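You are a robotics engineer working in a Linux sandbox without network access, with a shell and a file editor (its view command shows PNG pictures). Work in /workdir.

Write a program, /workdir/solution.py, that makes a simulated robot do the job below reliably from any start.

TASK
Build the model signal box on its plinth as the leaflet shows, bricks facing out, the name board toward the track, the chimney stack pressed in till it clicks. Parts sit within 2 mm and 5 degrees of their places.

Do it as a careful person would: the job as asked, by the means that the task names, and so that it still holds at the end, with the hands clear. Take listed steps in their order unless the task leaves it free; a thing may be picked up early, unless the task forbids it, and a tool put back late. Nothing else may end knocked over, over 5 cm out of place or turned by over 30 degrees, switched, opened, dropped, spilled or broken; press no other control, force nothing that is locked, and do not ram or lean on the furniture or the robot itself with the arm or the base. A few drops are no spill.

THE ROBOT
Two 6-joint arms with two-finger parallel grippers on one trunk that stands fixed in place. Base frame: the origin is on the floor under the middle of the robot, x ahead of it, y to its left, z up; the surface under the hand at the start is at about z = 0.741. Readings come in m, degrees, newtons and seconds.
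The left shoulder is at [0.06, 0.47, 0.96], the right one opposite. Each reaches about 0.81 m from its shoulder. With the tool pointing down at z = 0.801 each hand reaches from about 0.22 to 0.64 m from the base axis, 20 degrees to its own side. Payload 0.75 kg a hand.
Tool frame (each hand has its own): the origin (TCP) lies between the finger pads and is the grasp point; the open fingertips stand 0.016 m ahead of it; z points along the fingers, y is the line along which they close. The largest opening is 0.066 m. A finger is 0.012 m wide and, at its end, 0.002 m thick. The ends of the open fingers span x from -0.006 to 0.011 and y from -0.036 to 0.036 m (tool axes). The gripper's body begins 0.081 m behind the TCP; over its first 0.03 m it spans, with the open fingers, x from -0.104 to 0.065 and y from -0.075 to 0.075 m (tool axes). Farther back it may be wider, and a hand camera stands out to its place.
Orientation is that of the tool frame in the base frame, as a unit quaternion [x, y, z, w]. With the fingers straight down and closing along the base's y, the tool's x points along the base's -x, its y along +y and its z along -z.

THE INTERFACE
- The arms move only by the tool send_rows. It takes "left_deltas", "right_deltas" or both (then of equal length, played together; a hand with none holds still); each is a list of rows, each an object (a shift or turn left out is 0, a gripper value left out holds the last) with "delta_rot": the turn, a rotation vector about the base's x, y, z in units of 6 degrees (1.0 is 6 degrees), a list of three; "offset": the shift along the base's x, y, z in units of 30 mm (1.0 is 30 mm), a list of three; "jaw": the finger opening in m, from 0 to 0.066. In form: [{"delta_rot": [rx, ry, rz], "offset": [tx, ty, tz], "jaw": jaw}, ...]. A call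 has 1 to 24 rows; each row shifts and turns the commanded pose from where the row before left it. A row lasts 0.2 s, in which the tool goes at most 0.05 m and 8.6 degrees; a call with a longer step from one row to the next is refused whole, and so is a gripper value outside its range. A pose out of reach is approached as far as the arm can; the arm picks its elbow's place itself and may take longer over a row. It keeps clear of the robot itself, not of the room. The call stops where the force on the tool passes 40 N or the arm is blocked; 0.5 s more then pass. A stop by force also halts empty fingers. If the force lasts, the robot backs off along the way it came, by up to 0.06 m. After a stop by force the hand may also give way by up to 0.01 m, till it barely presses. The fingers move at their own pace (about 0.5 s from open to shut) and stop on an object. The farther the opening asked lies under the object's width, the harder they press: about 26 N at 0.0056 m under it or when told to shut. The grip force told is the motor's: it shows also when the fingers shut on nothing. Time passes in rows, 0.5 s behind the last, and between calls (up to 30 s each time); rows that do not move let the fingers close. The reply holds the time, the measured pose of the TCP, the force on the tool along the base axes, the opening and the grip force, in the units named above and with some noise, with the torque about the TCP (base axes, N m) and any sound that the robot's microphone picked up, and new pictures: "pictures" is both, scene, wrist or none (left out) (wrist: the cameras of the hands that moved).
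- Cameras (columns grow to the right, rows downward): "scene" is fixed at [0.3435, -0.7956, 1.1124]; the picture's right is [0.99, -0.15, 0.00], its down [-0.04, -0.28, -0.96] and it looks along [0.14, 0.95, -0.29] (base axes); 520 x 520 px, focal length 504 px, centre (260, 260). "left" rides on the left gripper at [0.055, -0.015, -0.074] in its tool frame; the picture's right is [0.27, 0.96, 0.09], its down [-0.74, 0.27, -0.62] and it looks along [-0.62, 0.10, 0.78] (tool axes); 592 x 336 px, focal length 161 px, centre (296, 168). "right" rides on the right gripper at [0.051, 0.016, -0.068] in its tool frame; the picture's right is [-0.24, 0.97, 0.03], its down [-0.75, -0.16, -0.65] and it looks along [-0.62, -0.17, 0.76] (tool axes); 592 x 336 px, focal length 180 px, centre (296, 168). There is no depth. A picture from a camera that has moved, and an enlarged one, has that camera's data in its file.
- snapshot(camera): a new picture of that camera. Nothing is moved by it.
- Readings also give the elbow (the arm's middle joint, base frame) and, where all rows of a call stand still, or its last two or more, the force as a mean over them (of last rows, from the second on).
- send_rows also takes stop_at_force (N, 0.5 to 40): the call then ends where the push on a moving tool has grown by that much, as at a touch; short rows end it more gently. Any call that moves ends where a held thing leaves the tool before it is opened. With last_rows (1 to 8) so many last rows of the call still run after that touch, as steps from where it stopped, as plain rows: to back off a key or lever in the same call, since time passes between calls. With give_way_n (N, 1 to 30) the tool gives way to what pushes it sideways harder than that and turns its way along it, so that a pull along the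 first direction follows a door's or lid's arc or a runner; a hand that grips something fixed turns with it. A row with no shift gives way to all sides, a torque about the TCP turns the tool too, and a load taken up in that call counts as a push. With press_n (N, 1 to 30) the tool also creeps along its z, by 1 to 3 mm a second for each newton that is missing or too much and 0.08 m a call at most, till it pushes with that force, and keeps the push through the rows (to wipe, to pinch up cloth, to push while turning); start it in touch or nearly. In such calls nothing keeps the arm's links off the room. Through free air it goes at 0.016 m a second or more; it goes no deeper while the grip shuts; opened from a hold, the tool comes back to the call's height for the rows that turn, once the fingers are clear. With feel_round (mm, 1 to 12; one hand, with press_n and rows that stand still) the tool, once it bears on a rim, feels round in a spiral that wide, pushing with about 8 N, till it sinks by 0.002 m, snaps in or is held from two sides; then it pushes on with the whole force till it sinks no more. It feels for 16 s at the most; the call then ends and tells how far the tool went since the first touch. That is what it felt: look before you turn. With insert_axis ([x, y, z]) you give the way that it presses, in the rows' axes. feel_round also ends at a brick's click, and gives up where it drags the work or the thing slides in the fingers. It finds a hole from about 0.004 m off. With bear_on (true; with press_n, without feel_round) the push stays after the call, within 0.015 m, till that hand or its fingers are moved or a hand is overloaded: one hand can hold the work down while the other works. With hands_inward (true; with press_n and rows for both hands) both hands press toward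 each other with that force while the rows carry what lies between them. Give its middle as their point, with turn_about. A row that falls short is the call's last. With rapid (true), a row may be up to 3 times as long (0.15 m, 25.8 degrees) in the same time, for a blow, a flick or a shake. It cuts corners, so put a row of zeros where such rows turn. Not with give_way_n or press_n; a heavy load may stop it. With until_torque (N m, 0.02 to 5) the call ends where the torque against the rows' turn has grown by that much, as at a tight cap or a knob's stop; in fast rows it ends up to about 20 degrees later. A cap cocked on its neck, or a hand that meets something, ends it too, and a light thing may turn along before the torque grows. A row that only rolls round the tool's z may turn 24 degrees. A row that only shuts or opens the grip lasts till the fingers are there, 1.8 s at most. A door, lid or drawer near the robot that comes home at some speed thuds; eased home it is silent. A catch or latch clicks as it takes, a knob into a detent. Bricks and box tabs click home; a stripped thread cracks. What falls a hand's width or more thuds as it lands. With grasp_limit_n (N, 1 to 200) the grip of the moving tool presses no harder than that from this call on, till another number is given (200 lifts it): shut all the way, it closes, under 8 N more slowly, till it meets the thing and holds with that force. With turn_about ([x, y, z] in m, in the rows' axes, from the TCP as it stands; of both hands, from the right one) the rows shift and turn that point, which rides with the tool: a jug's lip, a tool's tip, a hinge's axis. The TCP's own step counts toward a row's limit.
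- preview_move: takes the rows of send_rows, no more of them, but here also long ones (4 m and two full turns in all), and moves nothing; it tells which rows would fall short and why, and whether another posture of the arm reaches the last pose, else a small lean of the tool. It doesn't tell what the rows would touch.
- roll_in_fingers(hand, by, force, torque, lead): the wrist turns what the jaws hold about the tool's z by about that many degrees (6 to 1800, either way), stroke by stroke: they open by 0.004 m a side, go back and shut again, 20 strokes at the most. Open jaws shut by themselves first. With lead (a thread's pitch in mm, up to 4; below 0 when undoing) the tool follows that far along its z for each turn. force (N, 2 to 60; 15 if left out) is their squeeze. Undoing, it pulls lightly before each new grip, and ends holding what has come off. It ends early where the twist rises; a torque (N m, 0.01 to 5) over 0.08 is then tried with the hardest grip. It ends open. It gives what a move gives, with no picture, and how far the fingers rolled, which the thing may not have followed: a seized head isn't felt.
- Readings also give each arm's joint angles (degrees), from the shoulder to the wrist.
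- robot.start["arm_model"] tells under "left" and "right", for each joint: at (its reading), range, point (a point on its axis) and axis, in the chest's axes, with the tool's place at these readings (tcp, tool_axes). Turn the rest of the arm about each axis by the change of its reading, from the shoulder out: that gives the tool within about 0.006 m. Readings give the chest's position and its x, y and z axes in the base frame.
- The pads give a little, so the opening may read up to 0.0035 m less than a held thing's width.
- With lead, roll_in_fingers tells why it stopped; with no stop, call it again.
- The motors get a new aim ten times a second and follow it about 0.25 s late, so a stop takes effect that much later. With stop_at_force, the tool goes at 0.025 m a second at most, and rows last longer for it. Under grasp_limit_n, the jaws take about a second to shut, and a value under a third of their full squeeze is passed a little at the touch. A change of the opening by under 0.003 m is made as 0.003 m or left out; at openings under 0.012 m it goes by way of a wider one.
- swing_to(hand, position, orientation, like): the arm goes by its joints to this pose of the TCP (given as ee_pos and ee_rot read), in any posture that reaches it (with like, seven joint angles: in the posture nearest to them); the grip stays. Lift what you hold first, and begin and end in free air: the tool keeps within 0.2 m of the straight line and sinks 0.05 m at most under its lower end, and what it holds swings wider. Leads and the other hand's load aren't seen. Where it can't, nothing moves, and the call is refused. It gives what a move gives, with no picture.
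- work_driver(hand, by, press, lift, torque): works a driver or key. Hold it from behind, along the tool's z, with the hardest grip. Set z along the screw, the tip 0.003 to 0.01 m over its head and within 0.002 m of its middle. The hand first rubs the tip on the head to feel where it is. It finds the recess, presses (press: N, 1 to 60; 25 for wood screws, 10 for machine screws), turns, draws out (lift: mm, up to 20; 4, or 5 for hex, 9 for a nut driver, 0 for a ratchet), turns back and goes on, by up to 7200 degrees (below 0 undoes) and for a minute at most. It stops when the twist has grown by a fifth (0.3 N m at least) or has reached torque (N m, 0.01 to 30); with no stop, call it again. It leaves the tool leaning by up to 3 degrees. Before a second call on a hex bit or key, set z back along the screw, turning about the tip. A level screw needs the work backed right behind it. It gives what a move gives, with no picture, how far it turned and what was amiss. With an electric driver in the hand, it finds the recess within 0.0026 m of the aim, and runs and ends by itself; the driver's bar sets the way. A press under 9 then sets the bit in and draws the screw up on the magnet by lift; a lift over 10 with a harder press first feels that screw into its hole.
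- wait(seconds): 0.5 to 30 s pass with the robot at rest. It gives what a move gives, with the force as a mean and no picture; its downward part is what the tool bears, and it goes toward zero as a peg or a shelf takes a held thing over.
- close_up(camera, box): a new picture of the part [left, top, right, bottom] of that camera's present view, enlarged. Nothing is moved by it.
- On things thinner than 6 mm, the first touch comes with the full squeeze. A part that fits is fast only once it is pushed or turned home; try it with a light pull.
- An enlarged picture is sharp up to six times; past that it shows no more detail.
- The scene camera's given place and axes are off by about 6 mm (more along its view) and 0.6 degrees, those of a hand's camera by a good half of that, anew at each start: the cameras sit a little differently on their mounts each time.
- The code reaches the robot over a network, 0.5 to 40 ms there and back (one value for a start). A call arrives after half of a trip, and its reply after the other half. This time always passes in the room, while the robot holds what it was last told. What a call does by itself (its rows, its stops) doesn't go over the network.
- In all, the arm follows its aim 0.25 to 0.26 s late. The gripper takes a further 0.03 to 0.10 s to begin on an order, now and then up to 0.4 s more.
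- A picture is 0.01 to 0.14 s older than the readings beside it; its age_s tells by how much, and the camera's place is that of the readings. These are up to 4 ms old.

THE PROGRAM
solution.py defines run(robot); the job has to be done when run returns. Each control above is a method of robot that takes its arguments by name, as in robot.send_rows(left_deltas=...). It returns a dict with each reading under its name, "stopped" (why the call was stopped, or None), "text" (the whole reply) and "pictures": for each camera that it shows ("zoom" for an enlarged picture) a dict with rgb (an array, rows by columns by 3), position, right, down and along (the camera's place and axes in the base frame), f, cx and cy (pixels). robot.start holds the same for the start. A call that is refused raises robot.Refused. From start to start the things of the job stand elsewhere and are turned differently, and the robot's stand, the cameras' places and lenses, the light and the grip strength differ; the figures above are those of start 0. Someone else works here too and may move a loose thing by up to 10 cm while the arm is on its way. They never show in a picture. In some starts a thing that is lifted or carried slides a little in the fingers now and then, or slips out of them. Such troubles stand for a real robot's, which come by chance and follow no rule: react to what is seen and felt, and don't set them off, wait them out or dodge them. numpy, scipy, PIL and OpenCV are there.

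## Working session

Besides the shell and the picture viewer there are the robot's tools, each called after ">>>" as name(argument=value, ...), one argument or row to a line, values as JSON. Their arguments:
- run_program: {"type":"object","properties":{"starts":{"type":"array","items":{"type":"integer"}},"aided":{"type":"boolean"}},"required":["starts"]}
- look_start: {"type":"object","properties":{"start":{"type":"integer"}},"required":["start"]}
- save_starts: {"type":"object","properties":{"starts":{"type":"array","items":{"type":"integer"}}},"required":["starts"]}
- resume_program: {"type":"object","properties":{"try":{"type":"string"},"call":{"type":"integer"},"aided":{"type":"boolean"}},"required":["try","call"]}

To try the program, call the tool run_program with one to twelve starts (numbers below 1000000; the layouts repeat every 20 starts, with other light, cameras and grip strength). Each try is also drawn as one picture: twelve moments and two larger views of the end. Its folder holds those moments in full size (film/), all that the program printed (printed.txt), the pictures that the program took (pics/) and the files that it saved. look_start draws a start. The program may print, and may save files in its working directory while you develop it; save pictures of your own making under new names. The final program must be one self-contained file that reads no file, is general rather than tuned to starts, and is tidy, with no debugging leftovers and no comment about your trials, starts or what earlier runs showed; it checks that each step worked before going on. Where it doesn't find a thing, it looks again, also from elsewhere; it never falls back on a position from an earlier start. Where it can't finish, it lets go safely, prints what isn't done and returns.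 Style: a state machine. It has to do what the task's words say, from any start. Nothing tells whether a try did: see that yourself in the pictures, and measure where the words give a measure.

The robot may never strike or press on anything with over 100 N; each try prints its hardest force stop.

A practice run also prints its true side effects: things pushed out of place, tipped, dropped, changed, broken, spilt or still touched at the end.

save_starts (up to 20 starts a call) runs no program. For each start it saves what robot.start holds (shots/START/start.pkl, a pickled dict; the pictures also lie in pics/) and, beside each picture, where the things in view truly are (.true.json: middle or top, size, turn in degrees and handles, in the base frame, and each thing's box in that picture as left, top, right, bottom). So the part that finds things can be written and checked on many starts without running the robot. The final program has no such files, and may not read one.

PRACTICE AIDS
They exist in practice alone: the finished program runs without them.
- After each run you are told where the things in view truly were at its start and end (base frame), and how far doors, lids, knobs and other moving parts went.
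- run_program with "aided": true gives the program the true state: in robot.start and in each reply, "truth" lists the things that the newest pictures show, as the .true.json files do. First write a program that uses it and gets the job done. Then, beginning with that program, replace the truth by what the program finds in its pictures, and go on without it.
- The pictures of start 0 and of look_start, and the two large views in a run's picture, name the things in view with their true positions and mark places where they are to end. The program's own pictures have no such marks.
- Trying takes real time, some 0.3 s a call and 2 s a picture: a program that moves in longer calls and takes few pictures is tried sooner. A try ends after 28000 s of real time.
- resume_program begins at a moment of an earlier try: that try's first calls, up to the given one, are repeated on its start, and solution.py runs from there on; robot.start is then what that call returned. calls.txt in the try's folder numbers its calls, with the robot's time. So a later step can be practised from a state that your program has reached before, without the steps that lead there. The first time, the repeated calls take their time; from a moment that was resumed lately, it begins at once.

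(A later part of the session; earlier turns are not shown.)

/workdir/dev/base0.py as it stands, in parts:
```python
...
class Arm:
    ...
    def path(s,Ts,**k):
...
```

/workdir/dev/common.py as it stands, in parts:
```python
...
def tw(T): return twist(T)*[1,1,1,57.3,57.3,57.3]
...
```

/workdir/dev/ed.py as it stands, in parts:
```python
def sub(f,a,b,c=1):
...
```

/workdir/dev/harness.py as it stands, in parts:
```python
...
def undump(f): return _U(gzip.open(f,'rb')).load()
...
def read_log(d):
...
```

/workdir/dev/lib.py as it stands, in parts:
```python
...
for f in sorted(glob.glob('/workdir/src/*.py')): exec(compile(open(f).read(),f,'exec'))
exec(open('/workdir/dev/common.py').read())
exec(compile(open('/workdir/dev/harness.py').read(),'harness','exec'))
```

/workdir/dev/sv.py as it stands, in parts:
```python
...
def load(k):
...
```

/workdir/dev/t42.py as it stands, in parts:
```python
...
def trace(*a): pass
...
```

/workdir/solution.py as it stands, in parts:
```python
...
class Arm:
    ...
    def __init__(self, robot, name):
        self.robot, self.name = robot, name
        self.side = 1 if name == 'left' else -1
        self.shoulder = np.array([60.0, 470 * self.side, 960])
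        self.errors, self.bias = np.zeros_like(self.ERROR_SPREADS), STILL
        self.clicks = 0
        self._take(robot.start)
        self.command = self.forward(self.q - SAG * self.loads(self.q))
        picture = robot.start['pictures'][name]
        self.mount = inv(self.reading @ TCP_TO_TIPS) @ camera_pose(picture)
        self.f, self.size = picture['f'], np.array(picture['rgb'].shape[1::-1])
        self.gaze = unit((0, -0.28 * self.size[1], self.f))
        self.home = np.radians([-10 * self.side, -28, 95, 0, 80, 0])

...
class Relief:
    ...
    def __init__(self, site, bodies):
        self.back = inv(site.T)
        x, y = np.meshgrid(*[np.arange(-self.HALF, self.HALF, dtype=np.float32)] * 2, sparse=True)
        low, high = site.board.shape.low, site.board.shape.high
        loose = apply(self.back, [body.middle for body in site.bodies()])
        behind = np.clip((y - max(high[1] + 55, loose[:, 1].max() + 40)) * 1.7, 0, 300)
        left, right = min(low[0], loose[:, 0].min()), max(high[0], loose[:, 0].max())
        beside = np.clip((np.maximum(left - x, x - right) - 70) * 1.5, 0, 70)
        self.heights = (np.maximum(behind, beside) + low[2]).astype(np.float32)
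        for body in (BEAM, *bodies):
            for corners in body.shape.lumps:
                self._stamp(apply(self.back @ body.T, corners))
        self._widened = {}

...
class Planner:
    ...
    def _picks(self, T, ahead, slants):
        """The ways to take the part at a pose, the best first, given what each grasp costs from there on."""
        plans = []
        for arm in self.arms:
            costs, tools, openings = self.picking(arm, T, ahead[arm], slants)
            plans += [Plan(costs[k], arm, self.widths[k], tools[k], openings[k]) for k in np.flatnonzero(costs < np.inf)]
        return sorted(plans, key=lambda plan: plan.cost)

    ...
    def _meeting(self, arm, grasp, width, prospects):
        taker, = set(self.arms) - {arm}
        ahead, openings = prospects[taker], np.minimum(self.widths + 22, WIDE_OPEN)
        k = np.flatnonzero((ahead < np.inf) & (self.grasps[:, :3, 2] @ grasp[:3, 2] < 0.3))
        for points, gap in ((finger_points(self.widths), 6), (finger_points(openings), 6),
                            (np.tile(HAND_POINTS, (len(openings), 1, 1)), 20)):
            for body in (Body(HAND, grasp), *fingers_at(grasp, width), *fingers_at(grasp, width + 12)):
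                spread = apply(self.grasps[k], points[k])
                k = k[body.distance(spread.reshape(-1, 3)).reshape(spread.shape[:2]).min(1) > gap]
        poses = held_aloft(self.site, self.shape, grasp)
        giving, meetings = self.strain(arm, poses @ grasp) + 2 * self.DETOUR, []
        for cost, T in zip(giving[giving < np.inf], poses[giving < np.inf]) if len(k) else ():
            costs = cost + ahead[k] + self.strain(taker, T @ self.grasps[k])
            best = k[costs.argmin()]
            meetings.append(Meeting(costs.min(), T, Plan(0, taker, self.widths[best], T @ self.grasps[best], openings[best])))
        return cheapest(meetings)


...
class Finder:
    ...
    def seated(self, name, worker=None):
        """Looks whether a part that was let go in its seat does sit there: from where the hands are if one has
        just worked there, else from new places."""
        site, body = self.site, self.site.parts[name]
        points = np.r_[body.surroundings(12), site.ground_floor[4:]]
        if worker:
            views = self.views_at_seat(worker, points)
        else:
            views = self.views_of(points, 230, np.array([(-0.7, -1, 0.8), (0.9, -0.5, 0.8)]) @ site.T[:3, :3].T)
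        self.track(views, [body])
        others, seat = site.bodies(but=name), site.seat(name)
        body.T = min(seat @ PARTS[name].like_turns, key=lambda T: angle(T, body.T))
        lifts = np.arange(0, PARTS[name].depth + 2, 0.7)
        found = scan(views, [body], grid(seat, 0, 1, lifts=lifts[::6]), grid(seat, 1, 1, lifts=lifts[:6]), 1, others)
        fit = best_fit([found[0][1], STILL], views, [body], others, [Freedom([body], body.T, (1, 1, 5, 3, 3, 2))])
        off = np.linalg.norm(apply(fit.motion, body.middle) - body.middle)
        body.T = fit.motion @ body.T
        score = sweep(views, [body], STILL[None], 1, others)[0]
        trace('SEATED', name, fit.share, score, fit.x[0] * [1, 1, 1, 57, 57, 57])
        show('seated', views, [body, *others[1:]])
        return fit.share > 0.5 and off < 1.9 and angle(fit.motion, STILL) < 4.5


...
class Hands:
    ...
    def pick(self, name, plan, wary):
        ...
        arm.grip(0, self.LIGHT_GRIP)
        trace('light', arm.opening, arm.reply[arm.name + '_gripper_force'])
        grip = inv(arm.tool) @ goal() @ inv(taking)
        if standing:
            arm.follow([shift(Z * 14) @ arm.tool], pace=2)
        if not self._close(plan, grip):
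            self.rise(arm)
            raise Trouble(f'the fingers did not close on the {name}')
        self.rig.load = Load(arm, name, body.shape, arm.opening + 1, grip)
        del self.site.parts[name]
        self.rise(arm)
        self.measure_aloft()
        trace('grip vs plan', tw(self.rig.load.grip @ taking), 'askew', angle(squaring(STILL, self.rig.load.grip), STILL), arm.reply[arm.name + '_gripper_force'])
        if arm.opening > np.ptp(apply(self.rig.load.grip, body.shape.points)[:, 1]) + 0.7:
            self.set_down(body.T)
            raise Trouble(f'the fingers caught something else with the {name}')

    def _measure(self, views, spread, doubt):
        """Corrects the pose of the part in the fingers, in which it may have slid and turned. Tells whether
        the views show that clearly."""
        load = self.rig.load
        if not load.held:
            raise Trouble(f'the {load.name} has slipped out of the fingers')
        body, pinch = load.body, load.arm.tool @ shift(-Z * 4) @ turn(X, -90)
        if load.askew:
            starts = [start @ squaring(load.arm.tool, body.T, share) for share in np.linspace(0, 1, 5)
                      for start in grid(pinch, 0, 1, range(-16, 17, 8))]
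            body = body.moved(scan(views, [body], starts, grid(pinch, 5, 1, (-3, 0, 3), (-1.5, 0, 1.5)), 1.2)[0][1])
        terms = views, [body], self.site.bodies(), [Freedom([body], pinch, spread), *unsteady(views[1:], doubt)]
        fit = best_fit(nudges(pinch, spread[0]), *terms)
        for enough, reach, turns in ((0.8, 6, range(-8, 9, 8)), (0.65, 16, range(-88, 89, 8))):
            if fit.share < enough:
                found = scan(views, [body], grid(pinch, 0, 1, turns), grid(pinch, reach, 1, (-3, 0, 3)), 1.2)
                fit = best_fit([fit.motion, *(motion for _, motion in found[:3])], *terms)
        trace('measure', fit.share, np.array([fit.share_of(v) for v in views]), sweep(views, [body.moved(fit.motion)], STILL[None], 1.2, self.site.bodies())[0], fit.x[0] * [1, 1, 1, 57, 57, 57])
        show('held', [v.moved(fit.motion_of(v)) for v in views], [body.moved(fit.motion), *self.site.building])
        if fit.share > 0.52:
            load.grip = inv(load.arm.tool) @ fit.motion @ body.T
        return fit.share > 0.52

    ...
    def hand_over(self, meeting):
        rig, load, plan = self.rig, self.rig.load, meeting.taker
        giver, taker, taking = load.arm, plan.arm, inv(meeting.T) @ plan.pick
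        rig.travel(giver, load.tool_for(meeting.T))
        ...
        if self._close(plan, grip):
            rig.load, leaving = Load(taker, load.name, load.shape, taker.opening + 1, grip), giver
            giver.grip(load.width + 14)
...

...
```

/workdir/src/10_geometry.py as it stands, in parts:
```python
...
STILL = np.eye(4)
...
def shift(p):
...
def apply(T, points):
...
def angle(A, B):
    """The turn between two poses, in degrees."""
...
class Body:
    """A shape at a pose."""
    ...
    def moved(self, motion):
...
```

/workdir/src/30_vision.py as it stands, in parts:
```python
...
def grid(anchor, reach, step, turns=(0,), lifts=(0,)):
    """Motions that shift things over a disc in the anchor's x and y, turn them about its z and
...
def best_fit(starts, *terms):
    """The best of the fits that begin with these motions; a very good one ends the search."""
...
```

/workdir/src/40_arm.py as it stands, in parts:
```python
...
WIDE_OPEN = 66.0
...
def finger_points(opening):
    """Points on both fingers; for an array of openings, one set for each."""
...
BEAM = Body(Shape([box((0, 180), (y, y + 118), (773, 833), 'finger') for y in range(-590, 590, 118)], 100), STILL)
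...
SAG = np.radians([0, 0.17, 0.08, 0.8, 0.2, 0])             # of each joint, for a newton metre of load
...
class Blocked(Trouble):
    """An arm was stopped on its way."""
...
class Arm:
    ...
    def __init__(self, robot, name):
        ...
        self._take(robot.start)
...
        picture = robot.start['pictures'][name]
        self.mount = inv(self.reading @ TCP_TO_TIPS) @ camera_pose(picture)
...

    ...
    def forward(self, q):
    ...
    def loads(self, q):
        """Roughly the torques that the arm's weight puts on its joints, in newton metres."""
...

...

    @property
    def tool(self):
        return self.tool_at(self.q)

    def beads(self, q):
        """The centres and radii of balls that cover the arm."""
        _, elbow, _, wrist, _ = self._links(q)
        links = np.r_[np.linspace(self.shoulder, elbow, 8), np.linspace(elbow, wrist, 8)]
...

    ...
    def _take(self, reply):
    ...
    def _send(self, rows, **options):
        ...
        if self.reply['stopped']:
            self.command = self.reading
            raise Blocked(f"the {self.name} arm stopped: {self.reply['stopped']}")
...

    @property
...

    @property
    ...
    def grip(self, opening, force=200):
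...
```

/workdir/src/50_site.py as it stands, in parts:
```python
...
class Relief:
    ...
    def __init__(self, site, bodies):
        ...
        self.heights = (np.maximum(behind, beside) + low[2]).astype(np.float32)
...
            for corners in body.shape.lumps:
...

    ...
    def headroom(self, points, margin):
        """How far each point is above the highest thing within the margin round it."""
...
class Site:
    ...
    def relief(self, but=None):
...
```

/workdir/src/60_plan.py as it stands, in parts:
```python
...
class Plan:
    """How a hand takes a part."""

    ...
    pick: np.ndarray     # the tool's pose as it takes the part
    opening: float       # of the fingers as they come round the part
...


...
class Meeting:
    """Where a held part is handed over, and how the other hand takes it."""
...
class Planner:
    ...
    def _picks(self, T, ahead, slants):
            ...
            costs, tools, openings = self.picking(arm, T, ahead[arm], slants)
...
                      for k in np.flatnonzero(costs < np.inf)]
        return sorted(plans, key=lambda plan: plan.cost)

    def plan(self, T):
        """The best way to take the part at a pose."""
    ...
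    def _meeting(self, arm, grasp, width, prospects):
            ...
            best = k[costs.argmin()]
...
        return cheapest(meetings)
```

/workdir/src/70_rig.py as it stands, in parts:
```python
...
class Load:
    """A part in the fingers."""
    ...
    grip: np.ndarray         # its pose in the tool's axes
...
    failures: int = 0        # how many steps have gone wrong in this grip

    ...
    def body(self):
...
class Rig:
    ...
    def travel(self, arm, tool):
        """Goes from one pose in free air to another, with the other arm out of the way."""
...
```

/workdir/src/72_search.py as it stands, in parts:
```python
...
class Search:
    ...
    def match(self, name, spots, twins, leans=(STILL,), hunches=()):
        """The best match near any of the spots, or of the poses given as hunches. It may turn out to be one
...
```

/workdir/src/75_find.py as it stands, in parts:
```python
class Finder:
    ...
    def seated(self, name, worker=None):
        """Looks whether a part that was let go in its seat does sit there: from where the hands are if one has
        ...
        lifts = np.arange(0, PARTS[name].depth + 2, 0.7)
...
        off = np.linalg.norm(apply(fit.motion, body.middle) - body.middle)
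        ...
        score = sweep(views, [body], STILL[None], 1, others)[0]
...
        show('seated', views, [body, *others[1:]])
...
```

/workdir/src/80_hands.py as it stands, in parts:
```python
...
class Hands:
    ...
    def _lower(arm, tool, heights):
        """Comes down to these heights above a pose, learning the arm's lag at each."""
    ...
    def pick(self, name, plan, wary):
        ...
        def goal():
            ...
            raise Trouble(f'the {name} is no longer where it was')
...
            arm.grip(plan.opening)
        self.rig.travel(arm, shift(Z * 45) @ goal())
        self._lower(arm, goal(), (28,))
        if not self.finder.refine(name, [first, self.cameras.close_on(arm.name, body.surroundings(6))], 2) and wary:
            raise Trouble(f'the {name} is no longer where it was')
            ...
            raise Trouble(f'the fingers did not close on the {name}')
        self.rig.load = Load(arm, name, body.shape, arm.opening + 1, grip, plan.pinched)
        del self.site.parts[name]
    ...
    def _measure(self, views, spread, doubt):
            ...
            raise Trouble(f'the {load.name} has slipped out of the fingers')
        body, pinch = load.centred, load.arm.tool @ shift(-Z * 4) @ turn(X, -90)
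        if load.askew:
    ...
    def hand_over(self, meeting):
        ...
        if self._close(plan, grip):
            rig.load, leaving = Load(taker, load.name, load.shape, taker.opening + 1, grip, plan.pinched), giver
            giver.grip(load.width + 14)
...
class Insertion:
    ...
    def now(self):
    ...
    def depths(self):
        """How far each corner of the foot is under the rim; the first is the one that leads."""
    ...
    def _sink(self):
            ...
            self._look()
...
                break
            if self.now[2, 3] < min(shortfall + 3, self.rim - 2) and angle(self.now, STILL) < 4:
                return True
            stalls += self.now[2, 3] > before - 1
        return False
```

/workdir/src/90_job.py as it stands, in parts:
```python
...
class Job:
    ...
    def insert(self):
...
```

```bash
cd /workdir && export OMP_NUM_THREADS=1 && cat > /tmp/e.py <<'EOF'
import sys; sys.path.insert(0,'/workdir/dev')
from ed import *
# fall-short
sub('src/40_arm.py','''            raise Blocked(f"the {self.name} arm stopped: {self.reply['stopped']}")
''','''            raise Blocked(f"the {self.name} arm stopped: {self.reply['stopped']}")
        if 'out of reach' in self.reply['text']:
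            self.command = self.holding
            raise Blocked(f'the {self.name} arm fell short')

    @property
    def holding(self):
        """The command that holds the arm where it is."""
        return self.forward(self.q - SAG * self.loads(self.q))
''')
sub('src/40_arm.py','''        self.command = self.forward(self.q - SAG * self.loads(self.q))
        picture''','''        self.command = self.holding
        picture''')
sub('src/40_arm.py','''            self.command = self.reading
            raise Blocked(f'the {self.name} arm did not get''','''            self.command = self.holding
            raise Blocked(f'the {self.name} arm did not get''')
sub('src/50_site.py','for body in (BEAM, *bodies):','for body in (BEAM.moved(shift(X * 4)), *bodies):')
sub('src/80_hands.py','''        self.rig.travel(arm, shift(Z * 45) @ goal())
        self._lower(arm, goal(), (28,))
''','''        if self.site.relief(but=name).headroom(apply(goal(), finger_points(WIDE_OPEN)), 8).min() < -22:
            arm.grip(plan.opening)
        self.rig.travel(arm, shift(Z * 45) @ goal())
        self._lower(arm, goal(), (28,))
''')
# centring
sub('src/70_rig.py','''    failures: int = 0 ''','''    pinched: np.ndarray      # a point of it midway between the faces that the fingers are on
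    failures: int = 0 ''')
sub('src/70_rig.py','''    @property
    def held(self):''','''    @property
    def centred(self):
        """The part, put midway between the fingers."""
        return Body(self.shape, self.arm.tool @ shift(-Y * apply(self.grip, self.pinched)) @ self.grip)

    @property
    def held(self):''')
sub('src/80_hands.py','Load(arm, name, body.shape, arm.opening + 1, grip)','Load(arm, name, body.shape, arm.opening + 1, grip, plan.pinched)')
sub('src/80_hands.py','taker.opening + 1, grip), giver','taker.opening + 1, grip, plan.pinched), giver')
sub('src/80_hands.py','body, pinch = load.body, load.arm.tool','body, pinch = load.centred, load.arm.tool')
sub('src/60_plan.py','''    opening: float       # of the fingers as they come round the part
''','''    opening: float       # of the fingers as they come round the part
    pinched: np.ndarray  # the point of the part that they are to close round
''')
sub('src/60_plan.py','''            plans += [Plan(costs[k], arm, self.widths[k], tools[k], openings[k]) for k in np.flatnonzero(costs < np.inf)]''',
'''            plans += [Plan(costs[k], arm, self.widths[k], tools[k], openings[k], self.grasps[k, :3, 3])
                      for k in np.flatnonzero(costs < np.inf)]''')
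sub('src/60_plan.py','''            meetings.append(Meeting(costs.min(), T, Plan(0, taker, self.widths[best], T @ self.grasps[best], openings[best])))''',
'''            taking = Plan(0, taker, self.widths[best], T @ self.grasps[best], openings[best], self.grasps[best, :3, 3])
            meetings.append(Meeting(costs.min(), T, taking))''')
# sink
sub('src/80_hands.py','''            if self.now[2, 3] < min(shortfall + 3, self.rim - 2) and angle(self.now, STILL) < 4:
                return True
            if self.depths.min() < 0:
                break
''','''            if self.depths.min() < 0 or np.abs(self.to_go).max() > 2.7:
                break
            if self.now[2, 3] < min(shortfall + 3, self.rim - 2) and angle(self.now, STILL) < 4:
                return True
''')
sub('src/75_find.py','''grid(seat, 1, 1, lifts=lifts[:6]), 1, others)
        fit = best_fit([found[0][1], STILL], views,''','''grid(seat, 10, 1, lifts=lifts[:6]), 1, others)
        fit = best_fit([STILL, found[0][1]], views,''')
sub('src/75_find.py',"trace('SEATED', name, fit.share, score, fit.x[0] * [1, 1, 1, 57, 57, 57])","trace('SEATED', name, fit.share, score, fit.x[0] * [1, 1, 1, 57, 57, 57]), off, 'scan', found[0][0], tw(inv(seat) @ found[0][1] @ seat)[:3])".replace("57]), off","57], off"))
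EOF
python /tmp/e.py; cd dev; cat > t44.py <<'EOF'
from lib import *
import lib,re
# replay seated() checks
for run in sys.argv[1:]:
    s,L=read_log(run);R={l[0]:l for l in L};ks=sorted(glob.glob(f'../runs/{run}/k*'))
    for l in open(f'../runs/{run}/trace.txt'):
        m=re.match(r'#(\d+) SEATED (.*?) (\d\.\d\d) (-?\d\.\d\d)',l)
        if not m: continue
        n,name=int(m[1]),m[2]
        later=[k for k in ks if int(os.path.basename(k)[1:5])>=n]
        job,_=undump(later[0] if later else ks[-1]);site=job.site
        if name not in site.parts: continue
        site.built=[b for b in site.built if b!=name]
        first=n
        while R[first-1][1]=='close_up': first-=1
        cams=[R[i][2]['camera'] for i in range(first,n+1)]
        if len(cams)<2 or cams[1]!='scene': continue
        for a in job.rig.arms.values(): a._take(R[first-1][3]);a.bias=STILL
        job.rig.watcher=job.rig.arms[cams[2]] if len(cams)>2 else None
        pics=iter([R[i][3] for i in range(first,n+1)])
        class Rb:
            def close_up(s,**a):
                r=next(pics);return {**r,'pictures':{c:{**p,'rgb':cv2.imdecode(p['rgb'],1)} for c,p in r['pictures'].items()}}
        job.rig.cameras.robot=Rb();out=[]
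        lib.trace=lambda *a: out.append(' '.join(map(fmt,a)));lib.show=lambda *a:None;t=time.time()
        try: ok=job.finder.seated(name,job.rig.arms[cams[0]])
        except Trouble: ok='TROUBLE'
        print(run[-7:],n,ok,'was',m[3],m[4],out[-1][7:],f'{time.time()-t:.0f}s',flush=True)
EOF
(python t44.py 030_start47 030_start38 030_start39 030_start42 030_start44 030_start45 024_start57 024_start40 > /tmp/s1.txt 2>&1 &); timeout 560 python t44.py 029_start3{0,1,3,4,5,6} 026_start77 023_start27 > /tmp/s2.txt 2>&1; head -4 /tmp/s1.txt; wc -l /tmp/s?.txt; grep -v True /tmp/s?.txt
```

```text
start47 298 True was 0.91 0.43 flue wall 0.90 0.43 [-0.10 0.43 0.01 0.79 0.05 0.06] 0.13 scan 0.39 [0.00 -0.00 0.00] 1s
start47 424 False was 0.51 0.16 two-window wall 0.63 0.54 [2.28 -5.30 -0.67 1.02 3.06 -0.60] 6.77 scan 0.50 [4.00 -6.00 0.00] 2s
start47 543 True was 0.79 0.46 one-window wall 0.78 0.46 [-0.28 0.57 -0.01 0.37 -0.09 0.22] 0.52 scan 0.46 [0.00 -0.00 0.00] 2s
start47 663 True was 0.82 0.61 door wall 0.83 0.61 [-0.34 0.81 0.03 0.76 0.18 0.25] 0.57 scan 0.58 [0.00 0.00 -0.00] 3s
   89 /tmp/s1.txt
  104 /tmp/s2.txt
  193 total
/tmp/s1.txt:start47 424 False was 0.51 0.16 two-window wall 0.63 0.54 [2.28 -5.30 -0.67 1.02 3.06 -0.60] 6.77 scan 0.50 [4.00 -6.00 0.00] 2s
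/tmp/s1.txt:start38 1617 False was 0.56 0.15 chimney 0.62 0.39 [-1.80 0.00 1.12 0.40 -1.87 -0.50] 2.55 scan 0.34 [0.00 -2.00 0.70] 7s
/tmp/s2.txt:start27 1361 False was 0.79 0.50 lever frame 0.75 0.47 [2.70 0.61 -0.38 0.00 -0.56 -0.46] 2.63 scan 0.44 [2.00 0.00 0.00] 6s
```

```bash
cd /workdir; wc -l src/*.py; grep -n "def seated" -A48 src/75_find.py
```

```text
    21 src/00_head.py
   259 src/10_geometry.py
   199 src/20_kit.py
   348 src/30_vision.py
   274 src/40_arm.py
   220 src/50_site.py
   291 src/60_plan.py
   238 src/70_rig.py
   143 src/72_search.py
   212 src/75_find.py
   326 src/80_hands.py
   170 src/90_job.py
  2701 total
192:    def seated(self, name, worker=None):
193-        """Looks whether a part that was let go in its seat does sit there: from where the hands are if one has
194-        just worked there, else from new places."""
195-        site, body = self.site, self.site.parts[name]
196-        points = np.r_[body.surroundings(12), site.ground_floor[4:]]
197-        if worker:
198-            views = self.views_at_seat(worker, points)
199-        else:
200-            views = self.views_of(points, 230, np.array([(-0.7, -1, 0.8), (0.9, -0.5, 0.8)]) @ site.T[:3, :3].T)
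201-        self.track(views, [body])
202-        others, seat = site.bodies(but=name), site.seat(name)
203-        body.T = min(seat @ PARTS[name].like_turns, key=lambda T: angle(T, body.T))
204-        lifts = np.arange(0, PARTS[name].depth + 2, 0.7)
205-        found = scan(views, [body], grid(seat, 0, 1, lifts=lifts[::6]), grid(seat, 10, 1, lifts=lifts[:6]), 1, others)
206-        fit = best_fit([STILL, found[0][1]], views, [body], others, [Freedom([body], body.T, (1, 1, 5, 3, 3, 2))])
207-        off = np.linalg.norm(apply(fit.motion, body.middle) - body.middle)
208-        body.T = fit.motion @ body.T
209-        score = sweep(views, [body], STILL[None], 1, others)[0]
210-        trace('SEATED', name, fit.share, score, fit.x[0] * [1, 1, 1, 57, 57, 57], off, 'scan', found[0][0], tw(inv(seat) @ found[0][1] @ seat)[:3])
211-        show('seated', views, [body, *others[1:]])
212-        return fit.share > 0.5 and off < 1.9 and angle(fit.motion, STILL) < 4.5
```

```bash
cd /workdir; cat src/90_job.py; cat build.sh 2>/dev/null || cat dev/build.sh
```

```text
# ---------------------------------------------------------------------------------------------
# The job
# ---------------------------------------------------------------------------------------------

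class State(enum.Enum):
    CALIBRATE = enum.auto()
    SURVEY = enum.auto()
    INSPECT = enum.auto()
    PICK = enum.auto()
    CARRY = enum.auto()
    SET_DOWN = enum.auto()
    HAND_OVER = enum.auto()
    INSERT = enum.auto()
    PRESS = enum.auto()
    CHECK = enum.auto()
    RECOVER = enum.auto()
    FINISH = enum.auto()


class Job:
    """The state machine. Each state is a method that does its step and names the next state."""

    MOST_TROUBLES, MOST_GRASPS = 8, 16    # with any one part

    def __init__(self, robot):
        self.site = Site()
        self.rig = Rig(robot, self.site)
        self.finder = Finder(self.rig)
        self.hands = Hands(self.rig, self.finder)
        self.planner = self.step = self.worker = None
        self.troubles = self.grasps = 0

    @property
    def name(self):
        """The part whose turn it is."""
        return next((name for name in PARTS if name not in self.site.built), None)

    @property
    def clicked(self):
        return any(arm.clicks for arm in self.rig.arms.values())

    def run(self, state=State.CALIBRATE):
        while state:
            watch(self, state)
            try:
                state = getattr(self, state.name.lower())()
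            except (Trouble, ValueError) as trouble:
                print(f'{state.name}: {trouble}')
                trace('TROUBLE', trouble if isinstance(trouble, Trouble) else traceback.format_exc())
                self.troubles += 1
                if state is State.FINISH:
                    break
                state = State.RECOVER if self.troubles < self.MOST_TROUBLES else State.FINISH
        missing = [name for name in PARTS if name not in self.site.built]
        print('Not done: ' + ', '.join(missing) if missing else 'The signal box is built.')

    def calibrate(self):
        self.rig.calibrate()
        self.finder.survey(PARTS)
        return State.SURVEY

    def survey(self):
        self.finder.take_stock()
        self.finder.survey([self.name])
        if self.name not in self.site.parts:
            self.troubles += 2
            raise Trouble(f'the {self.name} is nowhere to be seen')
        return State.INSPECT

    def inspect(self):
        self.finder.inspect(self.name)
        self.planner = Planner(self.site, self.rig.arms.values(), self.name)
        self.step = self.planner.plan(self.site.parts[self.name].T)
        if not self.step:
            raise Trouble(f'neither hand can take the {self.name}')
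        trace('=====', self.name, self.step.arm.name, self.step.cost, 'lean', np.degrees(np.arccos(-self.step.pick[2, 2])), 'cant', np.degrees(np.arcsin(self.step.pick[2, 1])), (inv(self.site.parts[self.name].T) @ self.step.pick)[:3, 3])
        return State.PICK

    def pick(self):
        fallen = self.name in WALLS and self.site.parts[self.name].T[2, 1] > 0.5
        self.hands.pick(self.name, self.step, self.troubles % 2 == 0)
        if fallen:
            self.hands.show_face()
        return State.CARRY

    def carry(self):
        """Decides where the part goes from the grasp that it has come to be in."""
        self.grasps += 1
        if self.grasps > self.MOST_GRASPS:
            return State.FINISH
        if self.finder.find_ground():
            self.planner = Planner(self.site, self.rig.arms.values(), self.name)
        load = self.rig.load
        hold = load.arm, inv(load.grip), load.width
        self.step = None if load.failures > 1 else cheapest(self.planner.ways(*hold))
        if self.step and load.askew:
            self.step.cost += Planner.FAIR
        if not self.step or self.step.cost > Planner.FAIR:
            self.step = cheapest([self.step, self.planner.stopover(*hold), self.planner.meeting(*hold)])
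        if not self.step:
            raise Trouble(f'the {self.name} can not be put anywhere as it is held')
        trace('carry', type(self.step).__name__, self.step.cost)
        return {Way: State.INSERT, Stopover: State.SET_DOWN, Meeting: State.HAND_OVER}[type(self.step)]

    def set_down(self):
        self.hands.set_down(self.step.T)
        return State.INSPECT

    def hand_over(self):
        self.hands.hand_over(self.step)
        return State.CARRY

    def insert(self):
        load = self.rig.load
        ways, self.worker = self.planner.ways(load.arm, inv(load.grip), load.width), load.arm
        for arm in self.rig.arms.values():
            arm.clicks = 0
        Insertion(self.hands, ways[0]).hover()
        for attempt in range(6):
            way = ways[attempt // 2 % len(ways)]
            trace('-- attempt', attempt, way.corner, way.shortfall, len(ways))
            if Insertion(self.hands, way).attempt():
                self.hands.release(self.site.seat(self.name) @ way.fold, Planner.RELEASE)
                return State.PRESS if self.name == 'chimney' else State.CHECK
        raise Trouble(f'the {self.name} does not go in')

    def press(self):
        for hardest in (20, 28, 36):
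            self.worker = self.hands.press(self.name, hardest)
            if self.clicked:
                return State.CHECK
        raise Trouble(f'the {self.name} does not click')

    def check(self):
        if not (self.finder.seated(self.name, self.worker) or self.finder.seated(self.name)):
            raise Trouble(f'the {self.name} does not sit right')
        self.site.built.append(self.name)
        self.troubles = self.grasps = 0
        return State.SURVEY if self.name else State.FINISH

    def recover(self):
        load = self.rig.load
        if not self.rig.calibrated:
            return State.CALIBRATE
        if load:
            self.hands.rise(load.arm)
            load.arm.grip(0)
            if load.held:
                load.failures += 1
                self.hands.measure_aloft()
                self.planner = Planner(self.site, self.rig.arms.values(), self.name)
                return State.CARRY
            self.finder.lose(load.name, load.body)
            self.rig.load = None
        self.rig.park_all()
        for arm in self.rig.arms.values():
            arm.grip(WIDE_OPEN)
        return State.SURVEY

    def finish(self):
        load = self.rig.load
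        if load and load.held and (stopover := self.planner.stopover(load.arm, inv(load.grip), load.width)):
            self.hands.set_down(stopover.T)
        self.rig.park_all()


def run(robot):
    Job(robot).run()
#!/bin/sh
cd /workdir; cat src/*.py dev/common.py dev/harness.py dev/$1.py > solution.py; python -m py_compile solution.py
```

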